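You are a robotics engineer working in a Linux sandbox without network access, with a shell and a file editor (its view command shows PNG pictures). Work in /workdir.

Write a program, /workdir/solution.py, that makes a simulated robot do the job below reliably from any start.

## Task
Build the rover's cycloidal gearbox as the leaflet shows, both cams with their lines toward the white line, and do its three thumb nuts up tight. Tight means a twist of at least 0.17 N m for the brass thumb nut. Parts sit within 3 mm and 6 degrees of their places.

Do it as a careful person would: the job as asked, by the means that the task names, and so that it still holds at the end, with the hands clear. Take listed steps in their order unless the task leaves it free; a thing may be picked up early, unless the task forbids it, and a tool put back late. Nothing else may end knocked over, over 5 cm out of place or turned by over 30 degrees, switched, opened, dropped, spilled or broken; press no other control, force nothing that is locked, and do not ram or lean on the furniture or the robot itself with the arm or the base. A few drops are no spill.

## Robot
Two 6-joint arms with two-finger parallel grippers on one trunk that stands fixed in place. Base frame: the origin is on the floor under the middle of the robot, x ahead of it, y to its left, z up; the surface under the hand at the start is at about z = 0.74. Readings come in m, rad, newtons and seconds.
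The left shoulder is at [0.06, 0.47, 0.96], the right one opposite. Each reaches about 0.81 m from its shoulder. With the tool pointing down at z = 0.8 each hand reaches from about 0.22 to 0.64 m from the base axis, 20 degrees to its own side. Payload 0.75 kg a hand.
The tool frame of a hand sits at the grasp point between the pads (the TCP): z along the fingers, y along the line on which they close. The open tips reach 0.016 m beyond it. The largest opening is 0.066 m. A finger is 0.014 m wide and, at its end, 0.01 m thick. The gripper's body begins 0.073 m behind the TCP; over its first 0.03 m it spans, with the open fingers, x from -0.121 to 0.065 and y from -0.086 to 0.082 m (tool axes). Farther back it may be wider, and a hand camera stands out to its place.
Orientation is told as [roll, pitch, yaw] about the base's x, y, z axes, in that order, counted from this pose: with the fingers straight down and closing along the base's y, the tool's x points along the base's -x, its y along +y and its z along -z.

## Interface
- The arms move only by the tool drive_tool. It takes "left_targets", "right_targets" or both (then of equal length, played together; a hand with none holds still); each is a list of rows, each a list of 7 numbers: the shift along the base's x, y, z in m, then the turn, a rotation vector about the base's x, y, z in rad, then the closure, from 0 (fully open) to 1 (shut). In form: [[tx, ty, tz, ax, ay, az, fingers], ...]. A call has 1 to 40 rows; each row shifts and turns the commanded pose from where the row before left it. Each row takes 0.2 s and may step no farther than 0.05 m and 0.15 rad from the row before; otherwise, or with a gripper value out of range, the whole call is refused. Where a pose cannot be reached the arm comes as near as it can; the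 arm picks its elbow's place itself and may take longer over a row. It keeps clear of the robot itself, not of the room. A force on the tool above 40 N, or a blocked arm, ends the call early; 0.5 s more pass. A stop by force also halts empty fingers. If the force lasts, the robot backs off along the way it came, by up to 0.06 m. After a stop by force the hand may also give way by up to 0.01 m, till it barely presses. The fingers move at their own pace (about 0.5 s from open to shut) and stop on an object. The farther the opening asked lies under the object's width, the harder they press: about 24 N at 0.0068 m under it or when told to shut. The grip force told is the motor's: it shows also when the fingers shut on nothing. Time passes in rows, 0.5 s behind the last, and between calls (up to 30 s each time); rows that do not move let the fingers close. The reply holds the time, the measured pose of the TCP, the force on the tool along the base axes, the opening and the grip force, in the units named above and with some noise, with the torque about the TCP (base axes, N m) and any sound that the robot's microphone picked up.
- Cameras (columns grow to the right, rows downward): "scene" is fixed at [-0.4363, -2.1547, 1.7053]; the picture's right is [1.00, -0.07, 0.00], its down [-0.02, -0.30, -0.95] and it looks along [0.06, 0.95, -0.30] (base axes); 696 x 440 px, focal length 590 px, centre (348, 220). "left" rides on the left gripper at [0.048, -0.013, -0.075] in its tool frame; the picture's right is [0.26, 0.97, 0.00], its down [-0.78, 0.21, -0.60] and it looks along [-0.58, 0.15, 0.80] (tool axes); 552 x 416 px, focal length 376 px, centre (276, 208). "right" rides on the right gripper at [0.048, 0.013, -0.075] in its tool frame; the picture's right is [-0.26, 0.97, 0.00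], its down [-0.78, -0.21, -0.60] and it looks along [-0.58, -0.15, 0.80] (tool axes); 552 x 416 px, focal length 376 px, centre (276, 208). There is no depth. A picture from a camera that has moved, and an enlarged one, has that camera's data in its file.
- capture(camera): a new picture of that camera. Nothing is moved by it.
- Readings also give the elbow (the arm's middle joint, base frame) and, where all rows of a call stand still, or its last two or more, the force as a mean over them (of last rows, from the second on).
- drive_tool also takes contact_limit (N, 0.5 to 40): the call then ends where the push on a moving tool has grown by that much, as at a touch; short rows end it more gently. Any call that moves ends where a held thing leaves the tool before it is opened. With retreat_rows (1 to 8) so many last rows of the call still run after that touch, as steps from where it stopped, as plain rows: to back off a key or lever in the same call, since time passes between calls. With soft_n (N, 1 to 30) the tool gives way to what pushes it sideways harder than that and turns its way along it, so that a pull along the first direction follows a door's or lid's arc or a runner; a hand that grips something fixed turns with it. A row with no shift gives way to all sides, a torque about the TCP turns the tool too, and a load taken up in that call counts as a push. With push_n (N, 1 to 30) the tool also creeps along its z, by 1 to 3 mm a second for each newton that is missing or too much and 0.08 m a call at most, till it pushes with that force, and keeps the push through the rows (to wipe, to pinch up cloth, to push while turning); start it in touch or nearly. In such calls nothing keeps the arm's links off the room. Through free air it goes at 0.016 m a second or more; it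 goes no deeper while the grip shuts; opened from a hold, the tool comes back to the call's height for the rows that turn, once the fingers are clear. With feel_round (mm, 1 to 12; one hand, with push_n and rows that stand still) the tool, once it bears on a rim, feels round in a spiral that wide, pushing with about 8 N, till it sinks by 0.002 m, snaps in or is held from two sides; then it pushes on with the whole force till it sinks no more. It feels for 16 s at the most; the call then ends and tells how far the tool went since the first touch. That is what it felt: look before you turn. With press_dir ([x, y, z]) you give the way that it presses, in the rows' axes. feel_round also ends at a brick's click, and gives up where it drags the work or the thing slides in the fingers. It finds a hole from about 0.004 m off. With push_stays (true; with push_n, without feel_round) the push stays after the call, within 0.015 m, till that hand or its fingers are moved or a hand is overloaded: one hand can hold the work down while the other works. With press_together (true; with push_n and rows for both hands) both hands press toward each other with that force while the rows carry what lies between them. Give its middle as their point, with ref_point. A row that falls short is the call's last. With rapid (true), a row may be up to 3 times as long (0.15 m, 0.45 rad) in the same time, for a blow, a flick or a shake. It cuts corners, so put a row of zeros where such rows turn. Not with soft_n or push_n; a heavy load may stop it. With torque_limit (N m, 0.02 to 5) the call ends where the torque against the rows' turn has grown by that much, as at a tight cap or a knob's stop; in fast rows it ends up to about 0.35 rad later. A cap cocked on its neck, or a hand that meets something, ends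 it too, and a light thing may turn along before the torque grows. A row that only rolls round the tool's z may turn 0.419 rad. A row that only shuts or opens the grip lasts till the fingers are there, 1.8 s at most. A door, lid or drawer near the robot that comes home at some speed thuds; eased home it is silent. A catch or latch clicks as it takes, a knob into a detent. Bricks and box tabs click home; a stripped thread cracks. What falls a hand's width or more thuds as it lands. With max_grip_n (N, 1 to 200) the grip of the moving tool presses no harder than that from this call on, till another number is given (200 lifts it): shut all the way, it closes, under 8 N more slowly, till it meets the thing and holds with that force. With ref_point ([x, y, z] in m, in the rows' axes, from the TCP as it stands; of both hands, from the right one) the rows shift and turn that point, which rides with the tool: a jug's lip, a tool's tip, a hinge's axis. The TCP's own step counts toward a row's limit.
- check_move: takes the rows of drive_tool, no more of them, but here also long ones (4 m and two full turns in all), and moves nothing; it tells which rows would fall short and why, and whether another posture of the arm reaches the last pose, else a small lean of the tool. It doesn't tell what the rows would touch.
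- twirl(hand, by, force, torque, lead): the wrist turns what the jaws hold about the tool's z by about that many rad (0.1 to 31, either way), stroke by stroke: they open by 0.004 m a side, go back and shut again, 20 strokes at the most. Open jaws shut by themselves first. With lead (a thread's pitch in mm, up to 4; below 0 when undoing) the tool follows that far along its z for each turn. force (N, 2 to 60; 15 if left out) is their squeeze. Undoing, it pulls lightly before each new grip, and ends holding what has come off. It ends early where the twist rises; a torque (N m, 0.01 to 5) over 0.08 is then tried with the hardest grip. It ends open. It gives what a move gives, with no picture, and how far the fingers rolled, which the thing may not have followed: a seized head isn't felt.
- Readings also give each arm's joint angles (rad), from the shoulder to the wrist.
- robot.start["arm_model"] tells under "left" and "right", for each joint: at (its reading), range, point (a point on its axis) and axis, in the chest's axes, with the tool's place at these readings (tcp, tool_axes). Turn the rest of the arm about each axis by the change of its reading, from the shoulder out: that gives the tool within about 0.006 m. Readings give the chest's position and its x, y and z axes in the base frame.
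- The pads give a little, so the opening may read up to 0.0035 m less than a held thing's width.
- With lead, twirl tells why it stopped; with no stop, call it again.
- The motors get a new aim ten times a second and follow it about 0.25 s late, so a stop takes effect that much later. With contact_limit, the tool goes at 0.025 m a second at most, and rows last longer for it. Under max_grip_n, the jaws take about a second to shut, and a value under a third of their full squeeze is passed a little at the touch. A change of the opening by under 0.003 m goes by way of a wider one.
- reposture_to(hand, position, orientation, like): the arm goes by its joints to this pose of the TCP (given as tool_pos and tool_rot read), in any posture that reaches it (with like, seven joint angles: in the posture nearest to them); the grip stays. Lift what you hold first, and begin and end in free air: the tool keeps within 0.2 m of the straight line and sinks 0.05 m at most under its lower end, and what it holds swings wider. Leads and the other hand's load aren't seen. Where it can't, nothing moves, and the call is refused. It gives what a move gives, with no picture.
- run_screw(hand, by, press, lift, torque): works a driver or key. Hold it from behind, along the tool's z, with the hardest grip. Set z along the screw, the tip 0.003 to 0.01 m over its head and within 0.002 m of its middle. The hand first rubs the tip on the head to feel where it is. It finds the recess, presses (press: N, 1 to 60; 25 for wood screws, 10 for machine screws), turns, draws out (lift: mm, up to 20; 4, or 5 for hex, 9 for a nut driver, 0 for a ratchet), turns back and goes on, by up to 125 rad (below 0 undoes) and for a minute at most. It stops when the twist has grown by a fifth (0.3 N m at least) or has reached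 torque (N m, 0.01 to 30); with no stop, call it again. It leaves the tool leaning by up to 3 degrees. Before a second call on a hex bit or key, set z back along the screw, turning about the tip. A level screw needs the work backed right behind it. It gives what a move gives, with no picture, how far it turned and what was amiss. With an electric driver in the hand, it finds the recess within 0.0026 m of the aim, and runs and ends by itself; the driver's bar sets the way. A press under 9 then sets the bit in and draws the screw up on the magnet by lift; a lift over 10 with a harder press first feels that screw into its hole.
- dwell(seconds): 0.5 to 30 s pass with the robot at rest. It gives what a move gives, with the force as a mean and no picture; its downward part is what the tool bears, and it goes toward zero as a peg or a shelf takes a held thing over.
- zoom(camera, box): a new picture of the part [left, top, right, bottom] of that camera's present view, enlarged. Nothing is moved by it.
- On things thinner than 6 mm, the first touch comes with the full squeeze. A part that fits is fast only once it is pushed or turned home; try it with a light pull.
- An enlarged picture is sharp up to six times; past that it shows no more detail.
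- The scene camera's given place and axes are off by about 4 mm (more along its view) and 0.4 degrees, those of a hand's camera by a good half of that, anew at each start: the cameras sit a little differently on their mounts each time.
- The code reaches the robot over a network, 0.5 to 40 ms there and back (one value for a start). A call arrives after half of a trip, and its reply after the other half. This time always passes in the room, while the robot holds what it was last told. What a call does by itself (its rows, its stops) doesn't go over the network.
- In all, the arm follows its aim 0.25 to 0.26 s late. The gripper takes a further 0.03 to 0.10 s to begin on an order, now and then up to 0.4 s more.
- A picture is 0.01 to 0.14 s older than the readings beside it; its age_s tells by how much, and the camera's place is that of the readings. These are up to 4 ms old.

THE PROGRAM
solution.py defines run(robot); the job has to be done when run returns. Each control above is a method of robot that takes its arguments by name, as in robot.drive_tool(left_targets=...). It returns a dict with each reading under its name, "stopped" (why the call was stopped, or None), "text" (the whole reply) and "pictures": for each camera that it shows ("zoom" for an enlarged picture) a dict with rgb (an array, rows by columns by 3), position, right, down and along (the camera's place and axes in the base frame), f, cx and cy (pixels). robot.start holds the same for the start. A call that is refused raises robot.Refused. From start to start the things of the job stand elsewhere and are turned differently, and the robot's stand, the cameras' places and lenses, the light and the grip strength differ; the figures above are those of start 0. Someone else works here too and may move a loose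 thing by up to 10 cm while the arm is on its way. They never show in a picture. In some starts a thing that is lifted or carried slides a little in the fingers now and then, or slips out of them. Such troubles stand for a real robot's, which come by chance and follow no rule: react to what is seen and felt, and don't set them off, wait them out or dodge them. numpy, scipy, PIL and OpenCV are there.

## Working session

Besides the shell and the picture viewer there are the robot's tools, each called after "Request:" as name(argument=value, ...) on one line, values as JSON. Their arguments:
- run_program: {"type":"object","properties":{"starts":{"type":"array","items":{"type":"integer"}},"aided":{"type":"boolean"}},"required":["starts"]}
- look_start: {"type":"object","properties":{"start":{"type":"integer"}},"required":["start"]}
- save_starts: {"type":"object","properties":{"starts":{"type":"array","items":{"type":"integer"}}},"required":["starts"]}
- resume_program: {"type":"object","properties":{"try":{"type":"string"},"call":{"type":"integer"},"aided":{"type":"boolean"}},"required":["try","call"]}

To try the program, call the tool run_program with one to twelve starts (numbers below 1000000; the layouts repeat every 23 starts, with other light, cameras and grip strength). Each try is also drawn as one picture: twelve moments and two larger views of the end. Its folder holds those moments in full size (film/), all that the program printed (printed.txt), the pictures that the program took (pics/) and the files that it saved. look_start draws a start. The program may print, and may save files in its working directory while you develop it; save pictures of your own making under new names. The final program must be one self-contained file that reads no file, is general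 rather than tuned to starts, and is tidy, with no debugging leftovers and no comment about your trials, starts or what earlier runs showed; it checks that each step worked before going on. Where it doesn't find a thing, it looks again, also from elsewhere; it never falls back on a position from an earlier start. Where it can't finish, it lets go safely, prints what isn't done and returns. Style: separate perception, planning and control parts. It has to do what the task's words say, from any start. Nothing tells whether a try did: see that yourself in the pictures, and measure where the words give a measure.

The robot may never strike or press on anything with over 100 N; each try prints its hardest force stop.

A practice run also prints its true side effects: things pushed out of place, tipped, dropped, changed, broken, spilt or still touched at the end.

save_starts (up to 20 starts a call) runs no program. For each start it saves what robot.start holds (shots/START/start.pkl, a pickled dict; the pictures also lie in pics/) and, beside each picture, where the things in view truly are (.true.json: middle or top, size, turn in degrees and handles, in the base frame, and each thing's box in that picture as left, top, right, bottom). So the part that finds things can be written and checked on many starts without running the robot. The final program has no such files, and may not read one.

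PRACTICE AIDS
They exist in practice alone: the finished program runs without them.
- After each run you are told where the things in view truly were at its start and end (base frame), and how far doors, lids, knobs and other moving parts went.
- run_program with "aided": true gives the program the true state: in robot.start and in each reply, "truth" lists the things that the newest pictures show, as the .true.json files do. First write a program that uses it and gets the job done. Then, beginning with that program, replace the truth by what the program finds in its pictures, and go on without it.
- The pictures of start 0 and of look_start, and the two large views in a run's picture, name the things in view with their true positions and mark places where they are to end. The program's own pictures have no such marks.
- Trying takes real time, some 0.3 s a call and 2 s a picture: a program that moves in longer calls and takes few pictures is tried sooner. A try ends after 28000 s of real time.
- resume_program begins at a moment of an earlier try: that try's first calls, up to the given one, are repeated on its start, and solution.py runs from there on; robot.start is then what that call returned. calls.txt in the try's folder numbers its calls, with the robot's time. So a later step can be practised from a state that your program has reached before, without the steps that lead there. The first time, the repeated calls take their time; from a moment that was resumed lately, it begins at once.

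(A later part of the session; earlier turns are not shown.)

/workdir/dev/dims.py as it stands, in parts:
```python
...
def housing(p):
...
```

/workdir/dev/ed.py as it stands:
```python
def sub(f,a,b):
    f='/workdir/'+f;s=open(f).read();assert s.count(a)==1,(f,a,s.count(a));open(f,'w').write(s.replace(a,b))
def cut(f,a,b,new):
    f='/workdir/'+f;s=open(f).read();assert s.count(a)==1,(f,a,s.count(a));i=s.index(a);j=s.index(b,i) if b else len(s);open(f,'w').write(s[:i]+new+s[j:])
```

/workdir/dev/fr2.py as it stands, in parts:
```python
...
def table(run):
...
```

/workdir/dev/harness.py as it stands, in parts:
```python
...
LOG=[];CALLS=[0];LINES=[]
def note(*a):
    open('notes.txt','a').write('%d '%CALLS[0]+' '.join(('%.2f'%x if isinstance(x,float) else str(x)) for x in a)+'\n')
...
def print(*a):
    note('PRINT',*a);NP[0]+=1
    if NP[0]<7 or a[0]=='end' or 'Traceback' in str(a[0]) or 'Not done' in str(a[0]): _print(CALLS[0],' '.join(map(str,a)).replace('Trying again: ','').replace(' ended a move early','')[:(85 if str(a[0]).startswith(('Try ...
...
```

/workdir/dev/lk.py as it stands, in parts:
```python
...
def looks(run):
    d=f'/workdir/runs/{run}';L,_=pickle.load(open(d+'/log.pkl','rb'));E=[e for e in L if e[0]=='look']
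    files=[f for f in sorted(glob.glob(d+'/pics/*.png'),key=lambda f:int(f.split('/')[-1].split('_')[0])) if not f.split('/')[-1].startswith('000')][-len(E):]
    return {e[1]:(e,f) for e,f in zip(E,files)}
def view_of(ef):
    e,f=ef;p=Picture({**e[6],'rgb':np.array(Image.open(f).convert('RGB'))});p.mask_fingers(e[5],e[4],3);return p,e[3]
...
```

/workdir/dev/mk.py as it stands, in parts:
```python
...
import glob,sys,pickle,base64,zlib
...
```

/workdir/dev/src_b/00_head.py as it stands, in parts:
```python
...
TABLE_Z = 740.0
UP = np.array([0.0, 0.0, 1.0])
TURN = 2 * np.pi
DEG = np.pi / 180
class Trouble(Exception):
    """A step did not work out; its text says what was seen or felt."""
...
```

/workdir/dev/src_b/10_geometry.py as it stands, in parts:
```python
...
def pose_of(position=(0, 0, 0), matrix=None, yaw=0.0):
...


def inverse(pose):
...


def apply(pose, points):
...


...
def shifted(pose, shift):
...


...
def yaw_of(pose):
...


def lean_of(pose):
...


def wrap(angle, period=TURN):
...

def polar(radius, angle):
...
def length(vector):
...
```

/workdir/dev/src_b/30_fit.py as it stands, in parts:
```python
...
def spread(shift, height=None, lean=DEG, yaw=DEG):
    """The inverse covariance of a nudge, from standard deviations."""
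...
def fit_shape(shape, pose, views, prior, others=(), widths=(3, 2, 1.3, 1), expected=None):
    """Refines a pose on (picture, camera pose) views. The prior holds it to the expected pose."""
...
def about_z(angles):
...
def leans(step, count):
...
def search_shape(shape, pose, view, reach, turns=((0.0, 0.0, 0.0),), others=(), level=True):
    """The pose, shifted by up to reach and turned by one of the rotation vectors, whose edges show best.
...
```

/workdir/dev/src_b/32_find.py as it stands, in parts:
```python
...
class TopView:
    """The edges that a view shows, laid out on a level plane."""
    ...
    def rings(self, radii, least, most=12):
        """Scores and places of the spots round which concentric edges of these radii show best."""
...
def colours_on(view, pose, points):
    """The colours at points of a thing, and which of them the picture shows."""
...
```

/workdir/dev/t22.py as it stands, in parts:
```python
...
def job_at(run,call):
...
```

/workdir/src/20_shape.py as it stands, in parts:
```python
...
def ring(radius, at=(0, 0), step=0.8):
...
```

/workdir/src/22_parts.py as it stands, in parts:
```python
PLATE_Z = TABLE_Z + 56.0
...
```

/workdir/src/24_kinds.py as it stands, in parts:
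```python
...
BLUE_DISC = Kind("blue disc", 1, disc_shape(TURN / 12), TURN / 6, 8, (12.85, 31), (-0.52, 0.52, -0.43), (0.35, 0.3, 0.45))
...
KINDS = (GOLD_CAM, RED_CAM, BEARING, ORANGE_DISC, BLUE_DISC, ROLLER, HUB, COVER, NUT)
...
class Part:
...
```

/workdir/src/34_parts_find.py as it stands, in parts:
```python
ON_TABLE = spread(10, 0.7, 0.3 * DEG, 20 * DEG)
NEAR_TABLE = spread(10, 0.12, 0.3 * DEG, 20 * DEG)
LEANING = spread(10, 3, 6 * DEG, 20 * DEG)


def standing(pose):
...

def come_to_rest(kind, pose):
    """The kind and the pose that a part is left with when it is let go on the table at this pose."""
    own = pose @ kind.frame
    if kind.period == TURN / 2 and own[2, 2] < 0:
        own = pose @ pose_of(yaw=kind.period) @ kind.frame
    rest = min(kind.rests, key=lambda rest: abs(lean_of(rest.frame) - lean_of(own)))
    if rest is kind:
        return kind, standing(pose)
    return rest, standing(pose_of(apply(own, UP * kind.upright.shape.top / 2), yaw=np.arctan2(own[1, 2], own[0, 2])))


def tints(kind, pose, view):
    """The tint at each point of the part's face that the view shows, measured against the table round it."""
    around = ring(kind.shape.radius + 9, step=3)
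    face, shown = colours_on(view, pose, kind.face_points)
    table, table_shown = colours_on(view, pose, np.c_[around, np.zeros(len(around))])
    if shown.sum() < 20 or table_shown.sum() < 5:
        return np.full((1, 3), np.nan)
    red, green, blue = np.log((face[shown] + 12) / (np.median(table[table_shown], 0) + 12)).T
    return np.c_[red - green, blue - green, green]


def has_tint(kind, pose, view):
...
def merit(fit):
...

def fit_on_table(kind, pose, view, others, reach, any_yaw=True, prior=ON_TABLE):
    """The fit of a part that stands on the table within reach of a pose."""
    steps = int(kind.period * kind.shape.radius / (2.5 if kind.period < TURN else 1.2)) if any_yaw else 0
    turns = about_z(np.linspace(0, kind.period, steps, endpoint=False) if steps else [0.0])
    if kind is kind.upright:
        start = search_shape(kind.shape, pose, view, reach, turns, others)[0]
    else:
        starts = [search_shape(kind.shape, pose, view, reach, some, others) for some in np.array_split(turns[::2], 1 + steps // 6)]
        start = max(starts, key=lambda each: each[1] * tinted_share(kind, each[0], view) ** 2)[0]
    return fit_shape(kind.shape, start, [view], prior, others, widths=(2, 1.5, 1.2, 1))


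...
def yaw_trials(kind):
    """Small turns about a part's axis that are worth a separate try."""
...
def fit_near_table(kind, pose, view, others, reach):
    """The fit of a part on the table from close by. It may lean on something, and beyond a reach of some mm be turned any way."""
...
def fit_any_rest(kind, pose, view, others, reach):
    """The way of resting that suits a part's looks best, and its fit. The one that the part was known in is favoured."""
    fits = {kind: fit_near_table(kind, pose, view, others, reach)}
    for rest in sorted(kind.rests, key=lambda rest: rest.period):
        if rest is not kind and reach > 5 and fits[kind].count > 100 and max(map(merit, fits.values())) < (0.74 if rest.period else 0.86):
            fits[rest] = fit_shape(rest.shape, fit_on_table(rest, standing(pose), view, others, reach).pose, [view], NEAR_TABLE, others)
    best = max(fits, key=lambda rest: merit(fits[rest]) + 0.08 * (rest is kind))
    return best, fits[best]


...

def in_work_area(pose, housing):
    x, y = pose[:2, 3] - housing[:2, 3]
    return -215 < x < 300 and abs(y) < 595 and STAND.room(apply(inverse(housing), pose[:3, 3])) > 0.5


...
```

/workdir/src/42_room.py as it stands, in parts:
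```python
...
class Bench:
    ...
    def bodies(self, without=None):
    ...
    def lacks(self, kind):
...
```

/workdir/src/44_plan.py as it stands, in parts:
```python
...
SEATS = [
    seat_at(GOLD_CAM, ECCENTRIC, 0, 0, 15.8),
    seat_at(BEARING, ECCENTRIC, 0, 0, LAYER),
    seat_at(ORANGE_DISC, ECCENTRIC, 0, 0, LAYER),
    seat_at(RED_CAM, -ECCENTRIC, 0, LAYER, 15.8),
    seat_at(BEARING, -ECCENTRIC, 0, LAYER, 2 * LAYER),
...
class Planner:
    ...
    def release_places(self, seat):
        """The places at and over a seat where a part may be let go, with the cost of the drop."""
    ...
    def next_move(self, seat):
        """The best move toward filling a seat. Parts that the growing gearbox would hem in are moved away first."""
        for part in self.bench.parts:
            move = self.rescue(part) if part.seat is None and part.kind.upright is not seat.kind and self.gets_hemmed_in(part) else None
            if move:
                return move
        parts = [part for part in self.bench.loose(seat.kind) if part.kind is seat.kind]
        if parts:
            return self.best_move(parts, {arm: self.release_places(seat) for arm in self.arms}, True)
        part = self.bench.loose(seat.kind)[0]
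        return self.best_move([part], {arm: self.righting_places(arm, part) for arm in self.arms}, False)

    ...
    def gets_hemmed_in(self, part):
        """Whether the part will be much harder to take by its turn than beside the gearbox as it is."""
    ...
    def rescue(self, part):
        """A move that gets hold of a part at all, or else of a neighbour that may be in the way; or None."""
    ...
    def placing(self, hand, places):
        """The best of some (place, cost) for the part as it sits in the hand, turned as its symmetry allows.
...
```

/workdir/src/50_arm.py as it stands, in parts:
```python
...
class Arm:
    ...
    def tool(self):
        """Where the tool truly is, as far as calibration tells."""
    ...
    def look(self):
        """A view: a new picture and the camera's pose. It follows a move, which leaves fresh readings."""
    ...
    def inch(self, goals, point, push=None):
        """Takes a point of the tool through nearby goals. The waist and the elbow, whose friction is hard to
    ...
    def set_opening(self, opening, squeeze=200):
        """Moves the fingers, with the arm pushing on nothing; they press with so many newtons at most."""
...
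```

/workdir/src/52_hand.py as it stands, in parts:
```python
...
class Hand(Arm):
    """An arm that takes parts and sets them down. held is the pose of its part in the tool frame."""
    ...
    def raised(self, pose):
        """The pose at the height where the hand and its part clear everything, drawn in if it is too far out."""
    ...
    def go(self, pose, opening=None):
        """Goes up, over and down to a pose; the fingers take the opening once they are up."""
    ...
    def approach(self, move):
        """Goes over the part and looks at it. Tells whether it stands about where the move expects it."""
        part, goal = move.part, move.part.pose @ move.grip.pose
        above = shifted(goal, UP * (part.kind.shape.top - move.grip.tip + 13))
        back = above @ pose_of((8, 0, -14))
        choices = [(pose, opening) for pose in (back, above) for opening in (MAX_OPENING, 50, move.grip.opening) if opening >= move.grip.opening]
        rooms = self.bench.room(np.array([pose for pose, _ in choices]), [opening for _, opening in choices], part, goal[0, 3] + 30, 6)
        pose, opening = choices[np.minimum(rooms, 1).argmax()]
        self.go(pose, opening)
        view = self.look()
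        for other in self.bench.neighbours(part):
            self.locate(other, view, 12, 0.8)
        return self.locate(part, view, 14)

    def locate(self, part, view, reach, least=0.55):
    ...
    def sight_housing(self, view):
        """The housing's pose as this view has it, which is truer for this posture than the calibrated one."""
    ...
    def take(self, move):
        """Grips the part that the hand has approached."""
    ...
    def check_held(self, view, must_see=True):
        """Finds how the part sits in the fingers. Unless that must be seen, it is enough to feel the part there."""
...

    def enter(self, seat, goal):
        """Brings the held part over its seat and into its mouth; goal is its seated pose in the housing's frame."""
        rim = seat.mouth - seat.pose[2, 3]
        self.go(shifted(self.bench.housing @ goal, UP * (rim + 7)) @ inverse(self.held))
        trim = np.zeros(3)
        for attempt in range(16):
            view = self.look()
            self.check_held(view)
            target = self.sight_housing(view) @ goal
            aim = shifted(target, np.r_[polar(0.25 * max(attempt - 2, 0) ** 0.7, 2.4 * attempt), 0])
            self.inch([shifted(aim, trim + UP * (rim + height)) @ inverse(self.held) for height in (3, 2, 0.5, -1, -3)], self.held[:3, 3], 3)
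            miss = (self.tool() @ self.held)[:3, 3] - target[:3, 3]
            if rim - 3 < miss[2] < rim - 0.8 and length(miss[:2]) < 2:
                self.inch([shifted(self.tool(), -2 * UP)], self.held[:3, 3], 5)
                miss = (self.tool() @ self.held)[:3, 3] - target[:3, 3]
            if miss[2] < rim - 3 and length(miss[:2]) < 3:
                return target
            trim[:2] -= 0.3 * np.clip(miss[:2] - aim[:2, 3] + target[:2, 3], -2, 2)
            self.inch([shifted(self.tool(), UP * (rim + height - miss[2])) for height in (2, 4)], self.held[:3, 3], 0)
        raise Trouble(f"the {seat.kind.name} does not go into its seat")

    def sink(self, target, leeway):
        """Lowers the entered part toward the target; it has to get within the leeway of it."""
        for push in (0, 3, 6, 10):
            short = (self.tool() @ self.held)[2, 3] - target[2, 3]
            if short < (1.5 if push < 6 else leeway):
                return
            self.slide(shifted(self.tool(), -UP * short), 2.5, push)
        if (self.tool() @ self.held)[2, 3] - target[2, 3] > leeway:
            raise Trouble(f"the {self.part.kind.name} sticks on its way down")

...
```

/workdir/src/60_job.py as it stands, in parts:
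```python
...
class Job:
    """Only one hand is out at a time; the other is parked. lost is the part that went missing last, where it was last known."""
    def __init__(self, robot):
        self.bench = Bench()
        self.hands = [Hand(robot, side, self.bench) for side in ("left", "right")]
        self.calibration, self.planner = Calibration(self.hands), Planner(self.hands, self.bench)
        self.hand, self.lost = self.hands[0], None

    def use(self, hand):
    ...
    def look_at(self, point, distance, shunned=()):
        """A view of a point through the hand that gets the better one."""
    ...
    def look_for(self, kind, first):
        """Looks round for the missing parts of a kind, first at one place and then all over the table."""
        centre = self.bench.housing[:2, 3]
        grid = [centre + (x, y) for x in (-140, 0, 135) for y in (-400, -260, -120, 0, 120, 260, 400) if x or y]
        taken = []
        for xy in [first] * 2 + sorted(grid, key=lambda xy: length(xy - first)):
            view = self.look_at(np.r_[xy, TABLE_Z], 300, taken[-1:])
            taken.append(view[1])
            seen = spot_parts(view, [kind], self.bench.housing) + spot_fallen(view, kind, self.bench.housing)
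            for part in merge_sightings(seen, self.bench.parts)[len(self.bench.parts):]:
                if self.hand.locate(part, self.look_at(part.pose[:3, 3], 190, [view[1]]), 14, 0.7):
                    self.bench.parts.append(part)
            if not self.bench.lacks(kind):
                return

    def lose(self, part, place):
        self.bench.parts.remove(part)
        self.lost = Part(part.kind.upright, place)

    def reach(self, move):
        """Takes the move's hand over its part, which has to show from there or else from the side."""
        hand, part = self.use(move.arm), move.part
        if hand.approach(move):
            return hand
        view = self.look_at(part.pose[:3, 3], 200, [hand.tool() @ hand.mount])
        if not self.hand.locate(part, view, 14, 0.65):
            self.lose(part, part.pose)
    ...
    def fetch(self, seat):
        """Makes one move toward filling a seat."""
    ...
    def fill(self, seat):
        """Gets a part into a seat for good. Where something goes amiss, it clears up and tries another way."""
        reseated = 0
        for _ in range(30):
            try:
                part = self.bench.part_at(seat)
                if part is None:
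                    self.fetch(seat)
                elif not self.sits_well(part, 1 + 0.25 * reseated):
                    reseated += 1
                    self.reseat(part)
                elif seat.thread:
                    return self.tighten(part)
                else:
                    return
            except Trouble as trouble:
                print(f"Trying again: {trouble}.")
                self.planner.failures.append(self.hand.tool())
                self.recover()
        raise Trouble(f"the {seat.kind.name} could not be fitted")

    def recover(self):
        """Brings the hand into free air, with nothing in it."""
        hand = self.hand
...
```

```bash
cd /workdir; cat src/32_find.py; sed -n 1,94p src/30_fit.py; cat dev/x11.py
```

```text
# ======================================================================================
# Perception: finding things
# ======================================================================================

class TopView:
    """The edges that a view shows, laid out on a level plane."""

    def __init__(self, view, z, cell, reach=520.0):
        picture, camera = view
        self.z, self.cell = z, cell
        rim = [(u, v) for u in np.linspace(0, picture.size[0], 9) for v in np.linspace(0, picture.size[1], 9)]
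        rays = picture.rays(rim) @ camera[:3, :3].T
        depths = np.minimum((z - camera[2, 3]) / np.minimum(rays[:, 2], -1e-3), reach / length(rays))
        spots = camera[:2, 3] + rays[:, :2] * depths[:, None]
        self.corner = spots.min(0)
        x, y = np.meshgrid(*(np.arange(a, b + 4 * cell, cell) for a, b in zip(self.corner, spots.max(0))))
        points = apply(inverse(camera), np.dstack([x, y, np.full_like(x, z)]))
        pixels = picture.project(points)
        self.seen = (picture.shows(pixels) & (points[..., 2] > 20) & (length(points) < reach)).astype(np.float32)
        colours = cv2.GaussianBlur(picture.colours(pixels), (0, 0), 0.6)
        dx, dy = (cv2.Sobel(colours, cv2.CV_32F, *order, scale=1 / 8) for order in ((1, 0), (0, 1)))
        doubled = np.dstack([(dx * dx - dy * dy).sum(2), 2 * (dx * dy).sum(2)])
        strength = np.sqrt(length(doubled)) + 1e-6
        self.edges = doubled * (self.seen / strength / (strength + 2 * picture.grain))[..., None]

    def rings(self, radii, least, most=12):
        """Scores and places of the spots round which concentric edges of these radii show best."""
        half = int(max(radii) / self.cell) + 3
        x, y = np.meshgrid(*[np.arange(-half, half + 1, dtype=np.float32)] * 2)
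        weight = sum(np.exp(-0.5 * ((np.hypot(x, y) - r / self.cell) / 0.7) ** 2) / np.sqrt(r) for r in radii)
        weight, angle = weight / weight.sum(), 2 * np.arctan2(y, x)
        total, seen = (sum(cv2.filter2D(layer, -1, kernel, borderType=cv2.BORDER_CONSTANT) for layer, kernel in pairs) for pairs in (
            ((self.edges[..., 0], weight * np.cos(angle)), (self.edges[..., 1], weight * np.sin(angle))), ((self.seen, weight),)))
        scores = total / np.maximum(seen, 0.75)
        rows, columns = np.nonzero((scores > least) & (scores == ndimage.maximum_filter(scores, int(9 / self.cell) | 1)))
        peaks = [(scores[r, c], self.corner + self.cell * np.array([c, r])) for r, c in zip(rows, columns)]
        return sorted(peaks, key=lambda peak: -peak[0])[:most]


def colours_on(view, pose, points):
    """The colours at points of a thing, and which of them the picture shows."""
    picture, camera = view
    pixels = picture.project(apply(inverse(camera) @ pose, points))
    return picture.colours(pixels), picture.shows(pixels)


def white_line_yaw(view, pose):
    yaws = np.arange(0, TURN, DEG)
    strips = [[apply(pose_of(yaw=yaw), [(x, y, 0) for x in range(8, 28)]) for yaw in yaws] for y in (-3, 0, 3)]
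    left, middle, right = (colours_on(view, pose, strip)[0].sum(2) for strip in strips)
    return yaws[np.percentile(middle - np.maximum(left, right), 30, axis=1).argmax()]


def find_housing(view):
    """The housing's fit in a view whose camera pose may be some degrees off, or None."""
    for _, xy in TopView(view, PLATE_Z, 2.5).rings([69], 0.1, 2):
        pose = fit_shape(PLATE, pose_of((*xy, PLATE_Z)), [view], spread(30, 30, 0.3 * DEG, 0.01), widths=(8, 6, 4, 3, 2)).pose
        pose = pose @ pose_of(yaw=white_line_yaw(view, pose))
        for turns in (leans(2 * DEG, 4), about_z(np.arange(-4, 5) * 1.5 * DEG), leans(DEG, 1)):
            pose = search_shape(HOUSING, pose, view, 5, turns, level=False)[0]
        fit = fit_shape(HOUSING, pose, [view], spread(30, 30, 5 * DEG, 5 * DEG), widths=(3, 3, 2, 2, 1.3, 1))
        if fit.score > 0.66 and fit.count > 300:
            return fit
    return None


def track_housing(view, pose, roughly):
    """The housing's fit near the pose where it is expected, or None."""
    pose = search_shape(HOUSING, pose, view, 25 if roughly else 8, about_z(np.arange(-2, 3) * 2 * DEG if roughly else [0.0]), level=False)[0]
    fit = fit_shape(HOUSING, pose, [view], spread(10, 10, 2 * DEG, 2 * DEG), widths=(4, 3, 2, 2, 1.3, 1))
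    return fit if fit.score > 0.66 else None


def find_fingers(picture, opening, mount):
    """The fit of the tool frame to the fingers in a picture, told in the tool frame that the mount gives."""
    shape = finger_outline(opening, mount[:3, 3])
    picture.free[:] = True
    pose = search_shape(shape, np.eye(4), (picture, mount), 7, level=False)[0]
    return fit_shape(shape, pose, [(picture, mount)], spread(5, 5, DEG, DEG), widths=(6, 4, 3, 2, 1.3, 1))


# ======================================================================================
# Perception: fitting a shape's edges to pictures
# ======================================================================================

class Picture:
    """A picture with its lens data; free marks the pixels that no finger covers."""

    def __init__(self, data):
        self.rgb = np.ascontiguousarray(data["rgb"])
        self.f = float(data["f"])
        self.centre = np.array([data["cx"], data["cy"]], float) - 0.5
        self.smooth = cv2.GaussianBlur(self.rgb.astype(np.float32), (0, 0), 0.8)
        self.size = np.array(self.rgb.shape[1::-1])
        self.free = np.ones(self.rgb.shape[:2], bool)
        dx, dy = (cv2.Sobel(self.smooth, cv2.CV_32F, *order, scale=1 / 8) for order in ((1, 0), (0, 1)))
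        self.slopes = np.array([dot(dx, dx), dot(dx, dy), dot(dy, dy)])
        self.grain = 0.6 + 2.0 * float(np.percentile(length(dx[::3, ::3]), 35))
        self.maps = {}

    def mask_fingers(self, opening, mount, margin):
        covered = np.zeros(self.free.shape, np.uint8)
        for side in (-1, 1):
            corners = self.project(apply(inverse(mount), finger_corners(opening, side, 76)))
            cv2.fillConvexPoly(covered, cv2.convexHull(np.round(corners).astype(np.int32)), 1)
        self.free = cv2.distanceTransform(1 - covered, cv2.DIST_L2, 3) > margin

    def project(self, points):
        return points[..., :2] / np.maximum(points[..., 2:], 1.0) * self.f + self.centre

    def rays(self, pixels):
        flat = (np.asarray(pixels, float) - self.centre) / self.f
        return np.concatenate([flat, np.ones_like(flat[..., :1])], -1)

    def shows(self, pixels, margin=3):
        inside = ((pixels > margin) & (pixels < self.size - 1 - margin)).all(-1)
        whole = np.clip(np.round(pixels), 0, self.size - 1).astype(int)
        return inside & self.free[whole[..., 1], whole[..., 0]]

    def colours(self, pixels):
        grid = np.asarray(pixels, np.float32)
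        flat = cv2.remap(self.smooth, grid.reshape(-1, grid.shape[-2], 2), None, cv2.INTER_LINEAR, borderMode=cv2.BORDER_REPLICATE)
        return flat.reshape(grid.shape[:-1] + (3,))

    def edge_maps(self, blur):
        """For eight directions of an edge's normal, how clearly such an edge shows at each pixel."""
        if blur not in self.maps:
            cos, sin = polar(1, np.arange(8) * np.pi / 8).T.astype(np.float32)
            across = np.sqrt(abs(np.tensordot(np.c_[cos * cos, 2 * cos * sin, sin * sin], self.slopes, 1)))
            clear = np.maximum(across - np.roll(across, 4, 0), 0)
            self.maps = {blur: np.array([cv2.GaussianBlur(each / (each + 2 * self.grain), (0, 0), blur) * self.free for each in clear])}
        return self.maps[blur]


@dataclass
class Fit:
    pose: np.ndarray
    information: np.ndarray     # what the pictures alone tell, as an inverse covariance of a nudge
    score: float                # the share of the edges in view that were found
    count: int                  # how many edge points were in view


class Trace:
    """The edge points of a shape that one picture can show."""

    def __init__(self, shape, pose, picture, camera, others=(), most=4000):
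        self.picture, self.to_camera = picture, inverse(camera)
        eye = apply(inverse(pose), camera[:3, 3])
        self.points, self.tangents, self.weights = shape.edges_from(eye)
        self.index = np.arange(len(self.points))
        pixels, _, depth = self.at(pose)
        stride = np.maximum(1, np.round(2.5 * depth / (0.8 * picture.f)))
        self.keep(picture.shows(pixels) & (depth > 20) & (self.index % stride == 0))
        self.keep(slice(None, None, 1 + len(self.points) // most))
        self.keep(~shape.hides(self.points, eye))
        for other, place in others:
            points, viewer = apply(inverse(place) @ pose, self.points), apply(inverse(place), camera[:3, 3])
            hidden = other.hides(points, viewer)
            for side in (inverse(place) @ camera)[:3, :2].T:
                hidden |= other.hides(points + 0.5 * side, viewer) | other.hides(points - 0.5 * side, viewer)
            self.keep(~hidden)

    def keep(self, which):
        self.points, self.tangents, self.weights, self.index = (
            a[which] for a in (self.points, self.tangents, self.weights, self.index))

    def at(self, pose):
        """Pixels, unit normals and depths of the points."""
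        seen = self.to_camera @ pose
        points = apply(seen, self.points)
        pixels = self.picture.project(points)
        way = self.picture.project(points + 0.05 * self.tangents @ seen[:3, :3].T) - pixels
        return pixels, way[:, ::-1] * [1, -1] / np.maximum(length(way), 1e-9)[:, None], points[:, 2]

    def match(self, pose, width):

def drop(job,kind,rng):
    part=[p for p in job.bench.loose(kind) if p.kind is kind][rng.integers(100)%len([p for p in job.bench.loose(kind) if p.kind is kind])]
    costs=np.array([job.planner.costs(a,part,part.pose) for a in job.hands]);a,g=np.unravel_index(costs.argmin(),costs.shape)
    move=Move(costs.min(),job.hands[a],part,GRIPS[kind][g],costs.min())
    hand=job.reach(move);hand.take(move)
    spots=job.bench.free_spots(part)
    crowd=sum(np.maximum(shape.radius+110-length(spots-pose[:2,3]),0) for shape,pose in job.bench.bodies(part))+abs(length(spots-hand.linkage.shoulder[:2])-430)*0.3+abs(spots[:,0]-430)+rng.uniform(0,40,len(spots))
    xy=spots[crowd.argmin()]
    for _ in range(200):
        T=pose_of((*xy,740+rng.uniform(*HEIGHT)),hand_turn(hand.linkage.bearing(xy)+rng.uniform(-1.3,1.3),rng.uniform(0.3,0.9),rng.uniform(-2.7,2.7)))
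        if np.isfinite(hand.strain(T)) and hand.linkage.posture(T) is not None and job.bench.room(T[None],40,part,slack=10)[0]>1: break
    hand.go(T);note('DROP',kind.name,xy,'lean %d'%(lean_of(hand.tool()@hand.held)/DEG));hand.set_opening(45);job.lose(part,hand.tool());hand.part=None
    hand.robot.dwell(seconds=2)
class Done(Exception): pass
def right(job,kind):
    seat=[s for s in SEATS if s.kind is kind][0];nm=job.planner.next_move;seen=[]
    def next_move(seat):
        fallen=[p for p in job.bench.loose(kind) if p.kind is not kind]
        if not fallen: raise Done()
        m=job.planner.best_move(fallen[:1],{a:job.planner.righting_places(a,fallen[0]) for a in job.hands},False);_move(m);seen.append(m.part.kind.name[6:9]);return m
    job.planner.next_move=next_move
    try: job.fill(seat)
    except Done: pass
    job.planner.next_move=nm
    for p in job.bench.loose(kind)[-1:]:
        v=job.look_at(p.pose[:3,3],150);ok=job.hand.locate(p,v,14)
        _print(CALLS[0],kind.name,seen,ok,p.kind.name,job.bench.lacks(kind))
HEIGHT=(70,130)
def run(robot):
    robot=Proxy(robot);states={}
    try:
        job=Job(robot);job.prepare();states[CALLS[0]]=pickle.dumps(dump(job));rng=np.random.default_rng(int(job.bench.housing[0,3]*7))
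        for kind in (NUT,NUT,NUT,ROLLER,NUT,ROLLER):
            try: drop(job,kind,rng)
            except Trouble as t: print('drop failed',t);job.recover();continue
            right(job,kind)
        job.stand_back();print('end',job.hand.reply['time_s'],'cpu %d'%time.process_time())
    except Trouble as t: print('Not done',t)
    except Exception: print('Traceback',traceback.format_exc()[-400:])
    pickle.dump((LOG,states),open('log.pkl','wb'))
```

```bash
cd /workdir/dev; rm -rf src_b; cp -r ../src src_b; cat > e1.py <<'E'
from ed import *
f='src/34_parts_find.py'
sub(f,'''LEANING = spread(10, 3, 6 * DEG, 20 * DEG)
''','''LEANING = spread(10, 3, 6 * DEG, 20 * DEG)
PERCHED = spread(5, 0.4, DEG, 10 * DEG)
''')
sub(f,'''def come_to_rest(kind, pose):''','''def is_perched(pose):
    """Whether a loose part lies on the gearbox rather than on the table."""
    return pose[2, 3] > TABLE_Z + 35


def come_to_rest(kind, pose):''')
sub(f,'''    around = ring(kind.shape.radius + 9, step=3)
''','''    around = ring(125 if is_perched(pose) else kind.shape.radius + 9, step=3)
''')
sub(f,"colours_on(view, pose, np.c_[around","colours_on(view, standing(pose), np.c_[around")
sub(f,'''def fit_on_table(kind, pose, view, others, reach, any_yaw=True, prior=ON_TABLE):
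    """The fit of a part that stands on the table within reach of a pose."""
    steps = int(kind.period * kind.shape.radius / (2.5 if kind.period < TURN else 1.2)) if any_yaw else 0
    turns = about_z(np.linspace(0, kind.period, steps, endpoint=False) if steps else [0.0])
''','''def all_yaws(kind):
    count = int(kind.period * kind.shape.radius / (2.5 if kind.period < TURN else 1.2))
    return about_z(np.linspace(0, kind.period, max(count, 1), endpoint=False))


def fit_on_table(kind, pose, view, others, reach, any_yaw=True, prior=ON_TABLE):
    """The fit of a part that stands on the table within reach of a pose."""
    turns = all_yaws(kind) if any_yaw else about_z([0.0])
''')
sub(f,"np.array_split(turns[::2], 1 + steps // 6)","np.array_split(turns[::2], 1 + len(turns) // 6)")
sub(f,'''    fits = {kind: fit_near_table(kind, pose, view, others, reach)}
''','''    if is_perched(pose):
        return kind, fit_shape(kind.shape, search_shape(kind.shape, pose, view, min(reach, 5), others=others)[0], [view], PERCHED, others)
    fits = {kind: fit_near_table(kind, pose, view, others, reach)}
''')
sub(f,'''def in_work_area(pose, housing):''','''def fit_perched(kind, pose, views, others):
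    """The fit of a part that lies near a pose on the gearbox, turned and leaning any way."""
    for turns in (all_yaws(kind), leans(10 * DEG, 3), about_z(yaw_trials(kind))):
        pose = search_shape(kind.shape, pose, views[0], 5, turns, level=False)[0]
    return fit_shape(kind.shape, pose, views, LEANING, others, (6, 4, 3, 2, 1.3, 1))


def spot_perched(views, kind, bodies):
    """The loose part of a kind that two views show lying on the gearbox, or None."""
    starts, parts, size = [], [], kind.shape.radius
    for view, height in itertools.product(views, range(0, 41, 8)):
        for rests, face, radii in ((kind.rests[:1], kind.face, kind.rings), (kind.rests[1:], 0.7 * size, np.linspace(0.7, 1.2, 4) * size)):
            for score, xy in TopView(view, PLATE_Z + height + face, 1.0, 350).rings(radii, 0.03, 25) if rests else []:
                pose = pose_of((*xy, PLATE_Z + height))
                if length(xy - bodies[0][1][:2, 3]) < 85 and all(has_tint(rests[-1], pose, each) for each in views):
                    starts.append((score, rests, pose, view))
    for _, rests, pose, view in sorted(starts, key=lambda start: -start[0])[:16]:
        for rest in rests:
            fit = fit_perched(rest, pose, sorted(views, key=lambda each: each is not view), bodies)
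            if not any(shape is kind.shape and length(place[:3, 3] - fit.pose[:3, 3]) < 6 for shape, place in bodies):
                parts.append(Part(rest, fit.pose, merit(fit) * has_tint(rest, fit.pose, view)))
    return max((part for part in parts if part.score > 0.55), key=lambda part: part.score, default=None)


def in_work_area(pose, housing):''')
f='src/44_plan.py'
sub(f,'''Parts that the growing gearbox would hem in are moved away first."""
        for part in self.bench.parts:
            move = self.rescue(part) if part.seat is None and part.kind.upright is not seat.kind and self.gets_hemmed_in(part) else None
''','''Parts that lie on the gearbox, or that it would hem in, are moved away first."""
        for part in self.bench.parts:
            astray = part.seat is None and (is_perched(part.pose) or part.kind.upright is not seat.kind and self.gets_hemmed_in(part))
            move = self.rescue(part) if astray else None
''')
f='src/52_hand.py'
sub(f,'''    def enter(self, seat, goal):''','''    def sight_goal(self, goal, must_see=True):
        """Looks at the held part and at the housing. Tells where a pose in the housing's frame lies."""
        view = self.look()
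        self.check_held(view, must_see)
        return self.sight_housing(view) @ goal

    def miss(self, target):
        return (self.tool() @ self.held)[:3, 3] - target[:3, 3]

    def enter(self, seat, goal):''')
cut(f,'''            view = self.look()
            self.check_held(view)
            target = self.sight_housing(view) @ goal
''','            trim[:2] -=','''            target = self.sight_goal(goal)
            aim = shifted(target, np.r_[polar(0.25 * max(attempt - 2, 0) ** 0.7, 2.4 * attempt), 0])
            self.inch([shifted(aim, trim + UP * (rim + height)) @ inverse(self.held) for height in (3, 2, 0.5, -1, -3)], self.held[:3, 3], 3)
            miss = self.miss(target)
            if rim - 3 < miss[2] < rim - 0.8 and length(miss[:2]) < 2:
                self.inch([shifted(self.tool(), -2 * UP)], self.held[:3, 3], 5)
                miss = self.miss(target)
            if miss[2] < rim - 3 and length(miss[:2]) < 3:
                seen = self.miss(self.sight_goal(goal, False))
                if lean_of(self.tool() @ self.held) > 8 * DEG:
                    raise Trouble(f"the {seat.kind.name} has swung in the fingers")
                if seen[2] < rim - 2 and length(seen[:2]) < 3:
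                    return target
''')
sub(f,"            short = (self.tool() @ self.held)[2, 3] - target[2, 3]\n","            short = self.miss(target)[2]\n")
sub(f,"if (self.tool() @ self.held)[2, 3] - target[2, 3] > leeway:","if self.miss(target)[2] > leeway:")
sub(f,'''            view = self.look()
            self.check_held(view)
            pose = self.tool() @ self.held
            turn = wrap(yaw_of(self.sight_housing(view) @ goal) - yaw_of(pose), self.part.kind.period)
''','''            target, pose = self.sight_goal(goal), self.tool() @ self.held
            if lean_of(pose) > 8 * DEG:
                raise Trouble(f"the {self.part.kind.name} has swung in the fingers")
            turn = wrap(yaw_of(target) - yaw_of(pose), self.part.kind.period)
''')
f='src/60_job.py'
sub(f,'''first at one place and then all over the table."""
        centre = self.bench.housing[:2, 3]
''','''at one place, all over the table, and on the gearbox."""
        self.searches += 1
        centre = self.bench.housing[:2, 3] + polar(25, 2.4 * self.searches)
''')
sub(f,'''            if not self.bench.lacks(kind):
                return

''','''            if not self.bench.lacks(kind):
                return
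        self.look_on_gearbox(kind)

    def look_on_gearbox(self, kind):
        views = []
        for _ in range(2):
            view = self.look_at(apply(self.bench.housing, UP * 15), 190, [camera for _, camera in views])
            views.append((view[0], self.bench.housing @ inverse(self.hand.sight_housing(view)) @ view[1]))
        part = spot_perched(views, kind, self.bench.bodies())
        if part:
            self.bench.parts.append(part)

''')
sub(f,"        self.hand, self.lost = self.hands[0], None\n","        self.hand, self.lost, self.searches = self.hands[0], None, 0\n")
sub(f,"        reseated = 0\n        for _ in range(30):","        reseated, troubles = 0, []\n        for _ in range(30):")
sub(f,'''                self.recover()
        raise Trouble(f"the {seat.kind.name} could''','''                self.recover()
                troubles.append(str(trouble))
                if troubles.count(troubles[-1]) > 7:
                    break
        raise Trouble(f"the {seat.kind.name} could''')
E
python e1.py; cat > x13.py <<'E'

def drop_on(job,seat,rng):
    for _ in range(4):
        move=job.planner.next_move(seat)
        if move.places is None: break
        job.fetch(seat)
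    hand=job.reach(move);hand.take(move);part=move.part
    rel=job.planner.placing(hand,job.planner.release_places(seat));xy=polar(75*np.sqrt(rng.uniform()),rng.uniform(0,TURN))
    T=hand.raised(pose_of((*(job.bench.housing[:2,3]+xy),800),rel[:3,:3])@inverse(hand.held));hand.go(T)
    note('DROP',seat.kind.name,xy);hand.set_opening(min(hand.opening+8,66));job.lose(part,hand.tool());hand.part=None;hand.robot.dwell(seconds=2)
    n=len(job.bench.parts);job.look_on_gearbox(seat.kind);T=[t for t in LOG[-2][4].get('truth',[])]
    note('PERCH',*([job.bench.parts[-1].kind.name,job.bench.parts[-1].score,job.bench.parts[-1].pose[:3,3]-job.bench.housing[:3,3],float(lean_of(job.bench.parts[-1].pose)/DEG)] if len(job.bench.parts)>n else ['none']))
    if len(job.bench.parts)>n: job.lost=None
_fill=Job.fill;RNG=[]
def fill(job,seat):
    if not RNG: RNG.append(np.random.default_rng(int(job.bench.housing[0,3]*77)))
    if SEATS.index(seat) in DROPS or RNG[0].uniform()<0.3:
        try: drop_on(job,seat,RNG[0])
        except Trouble as t: print('drop failed',t);job.recover()
    _fill(job,seat)
Job.fill=fill
Hand.screw_down=lambda *a:True
DROPS=()
E
cd ..; python dev/mk.py 0 18 dev/x13.py; cat > dev/t36.py <<'E'
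from t22 import *
import time
run='042_start32';job,h=job_at(run,262);lk=looks(run);b=job.bench;b.parts=[p for p in b.parts if p.kind is not BLUE_DISC]
V=[view_of(lk[c]) for c in (262,265)];V=[(v[0],b.housing@inverse(h.sight_housing(v))@v[1]) for v in V]
for k in KINDS:
    t=time.time();p=spot_perched(V,k,b.bodies());print(k.name,'%.0fs'%(time.time()-t),p and (p.kind.name,round(p.score,2),(p.pose[:3,3]-b.housing[:3,3]).round(1),round(lean_of(p.pose)/DEG)))
E
cd dev; python t36.py
```

```text
gold cam 2s None
red cam 3s ('red cam', np.float64(0.67), array([-0.3, -1.2, 15.9]), 12)
ball bearing 8s None
orange disc 2s None
blue disc 6s ('blue disc', np.float64(0.9), array([ 1.3, -0.6, 14.6]), 13)
roller 4s None
output hub 10s None
cover 1s None
thumb nut 3s None
```

```bash
cd /workdir/dev; cat > e1.py <<'E'
from ed import *
sub('src/34_parts_find.py',"length(place[:3, 3] - fit.pose[:3, 3]) < 6 for","length(place[:2, 3] - fit.pose[:2, 3]) < 4 for")
E
python e1.py; cd ..; python dev/mk.py 0 18 dev/x13.py
```

```text
(no output)
```

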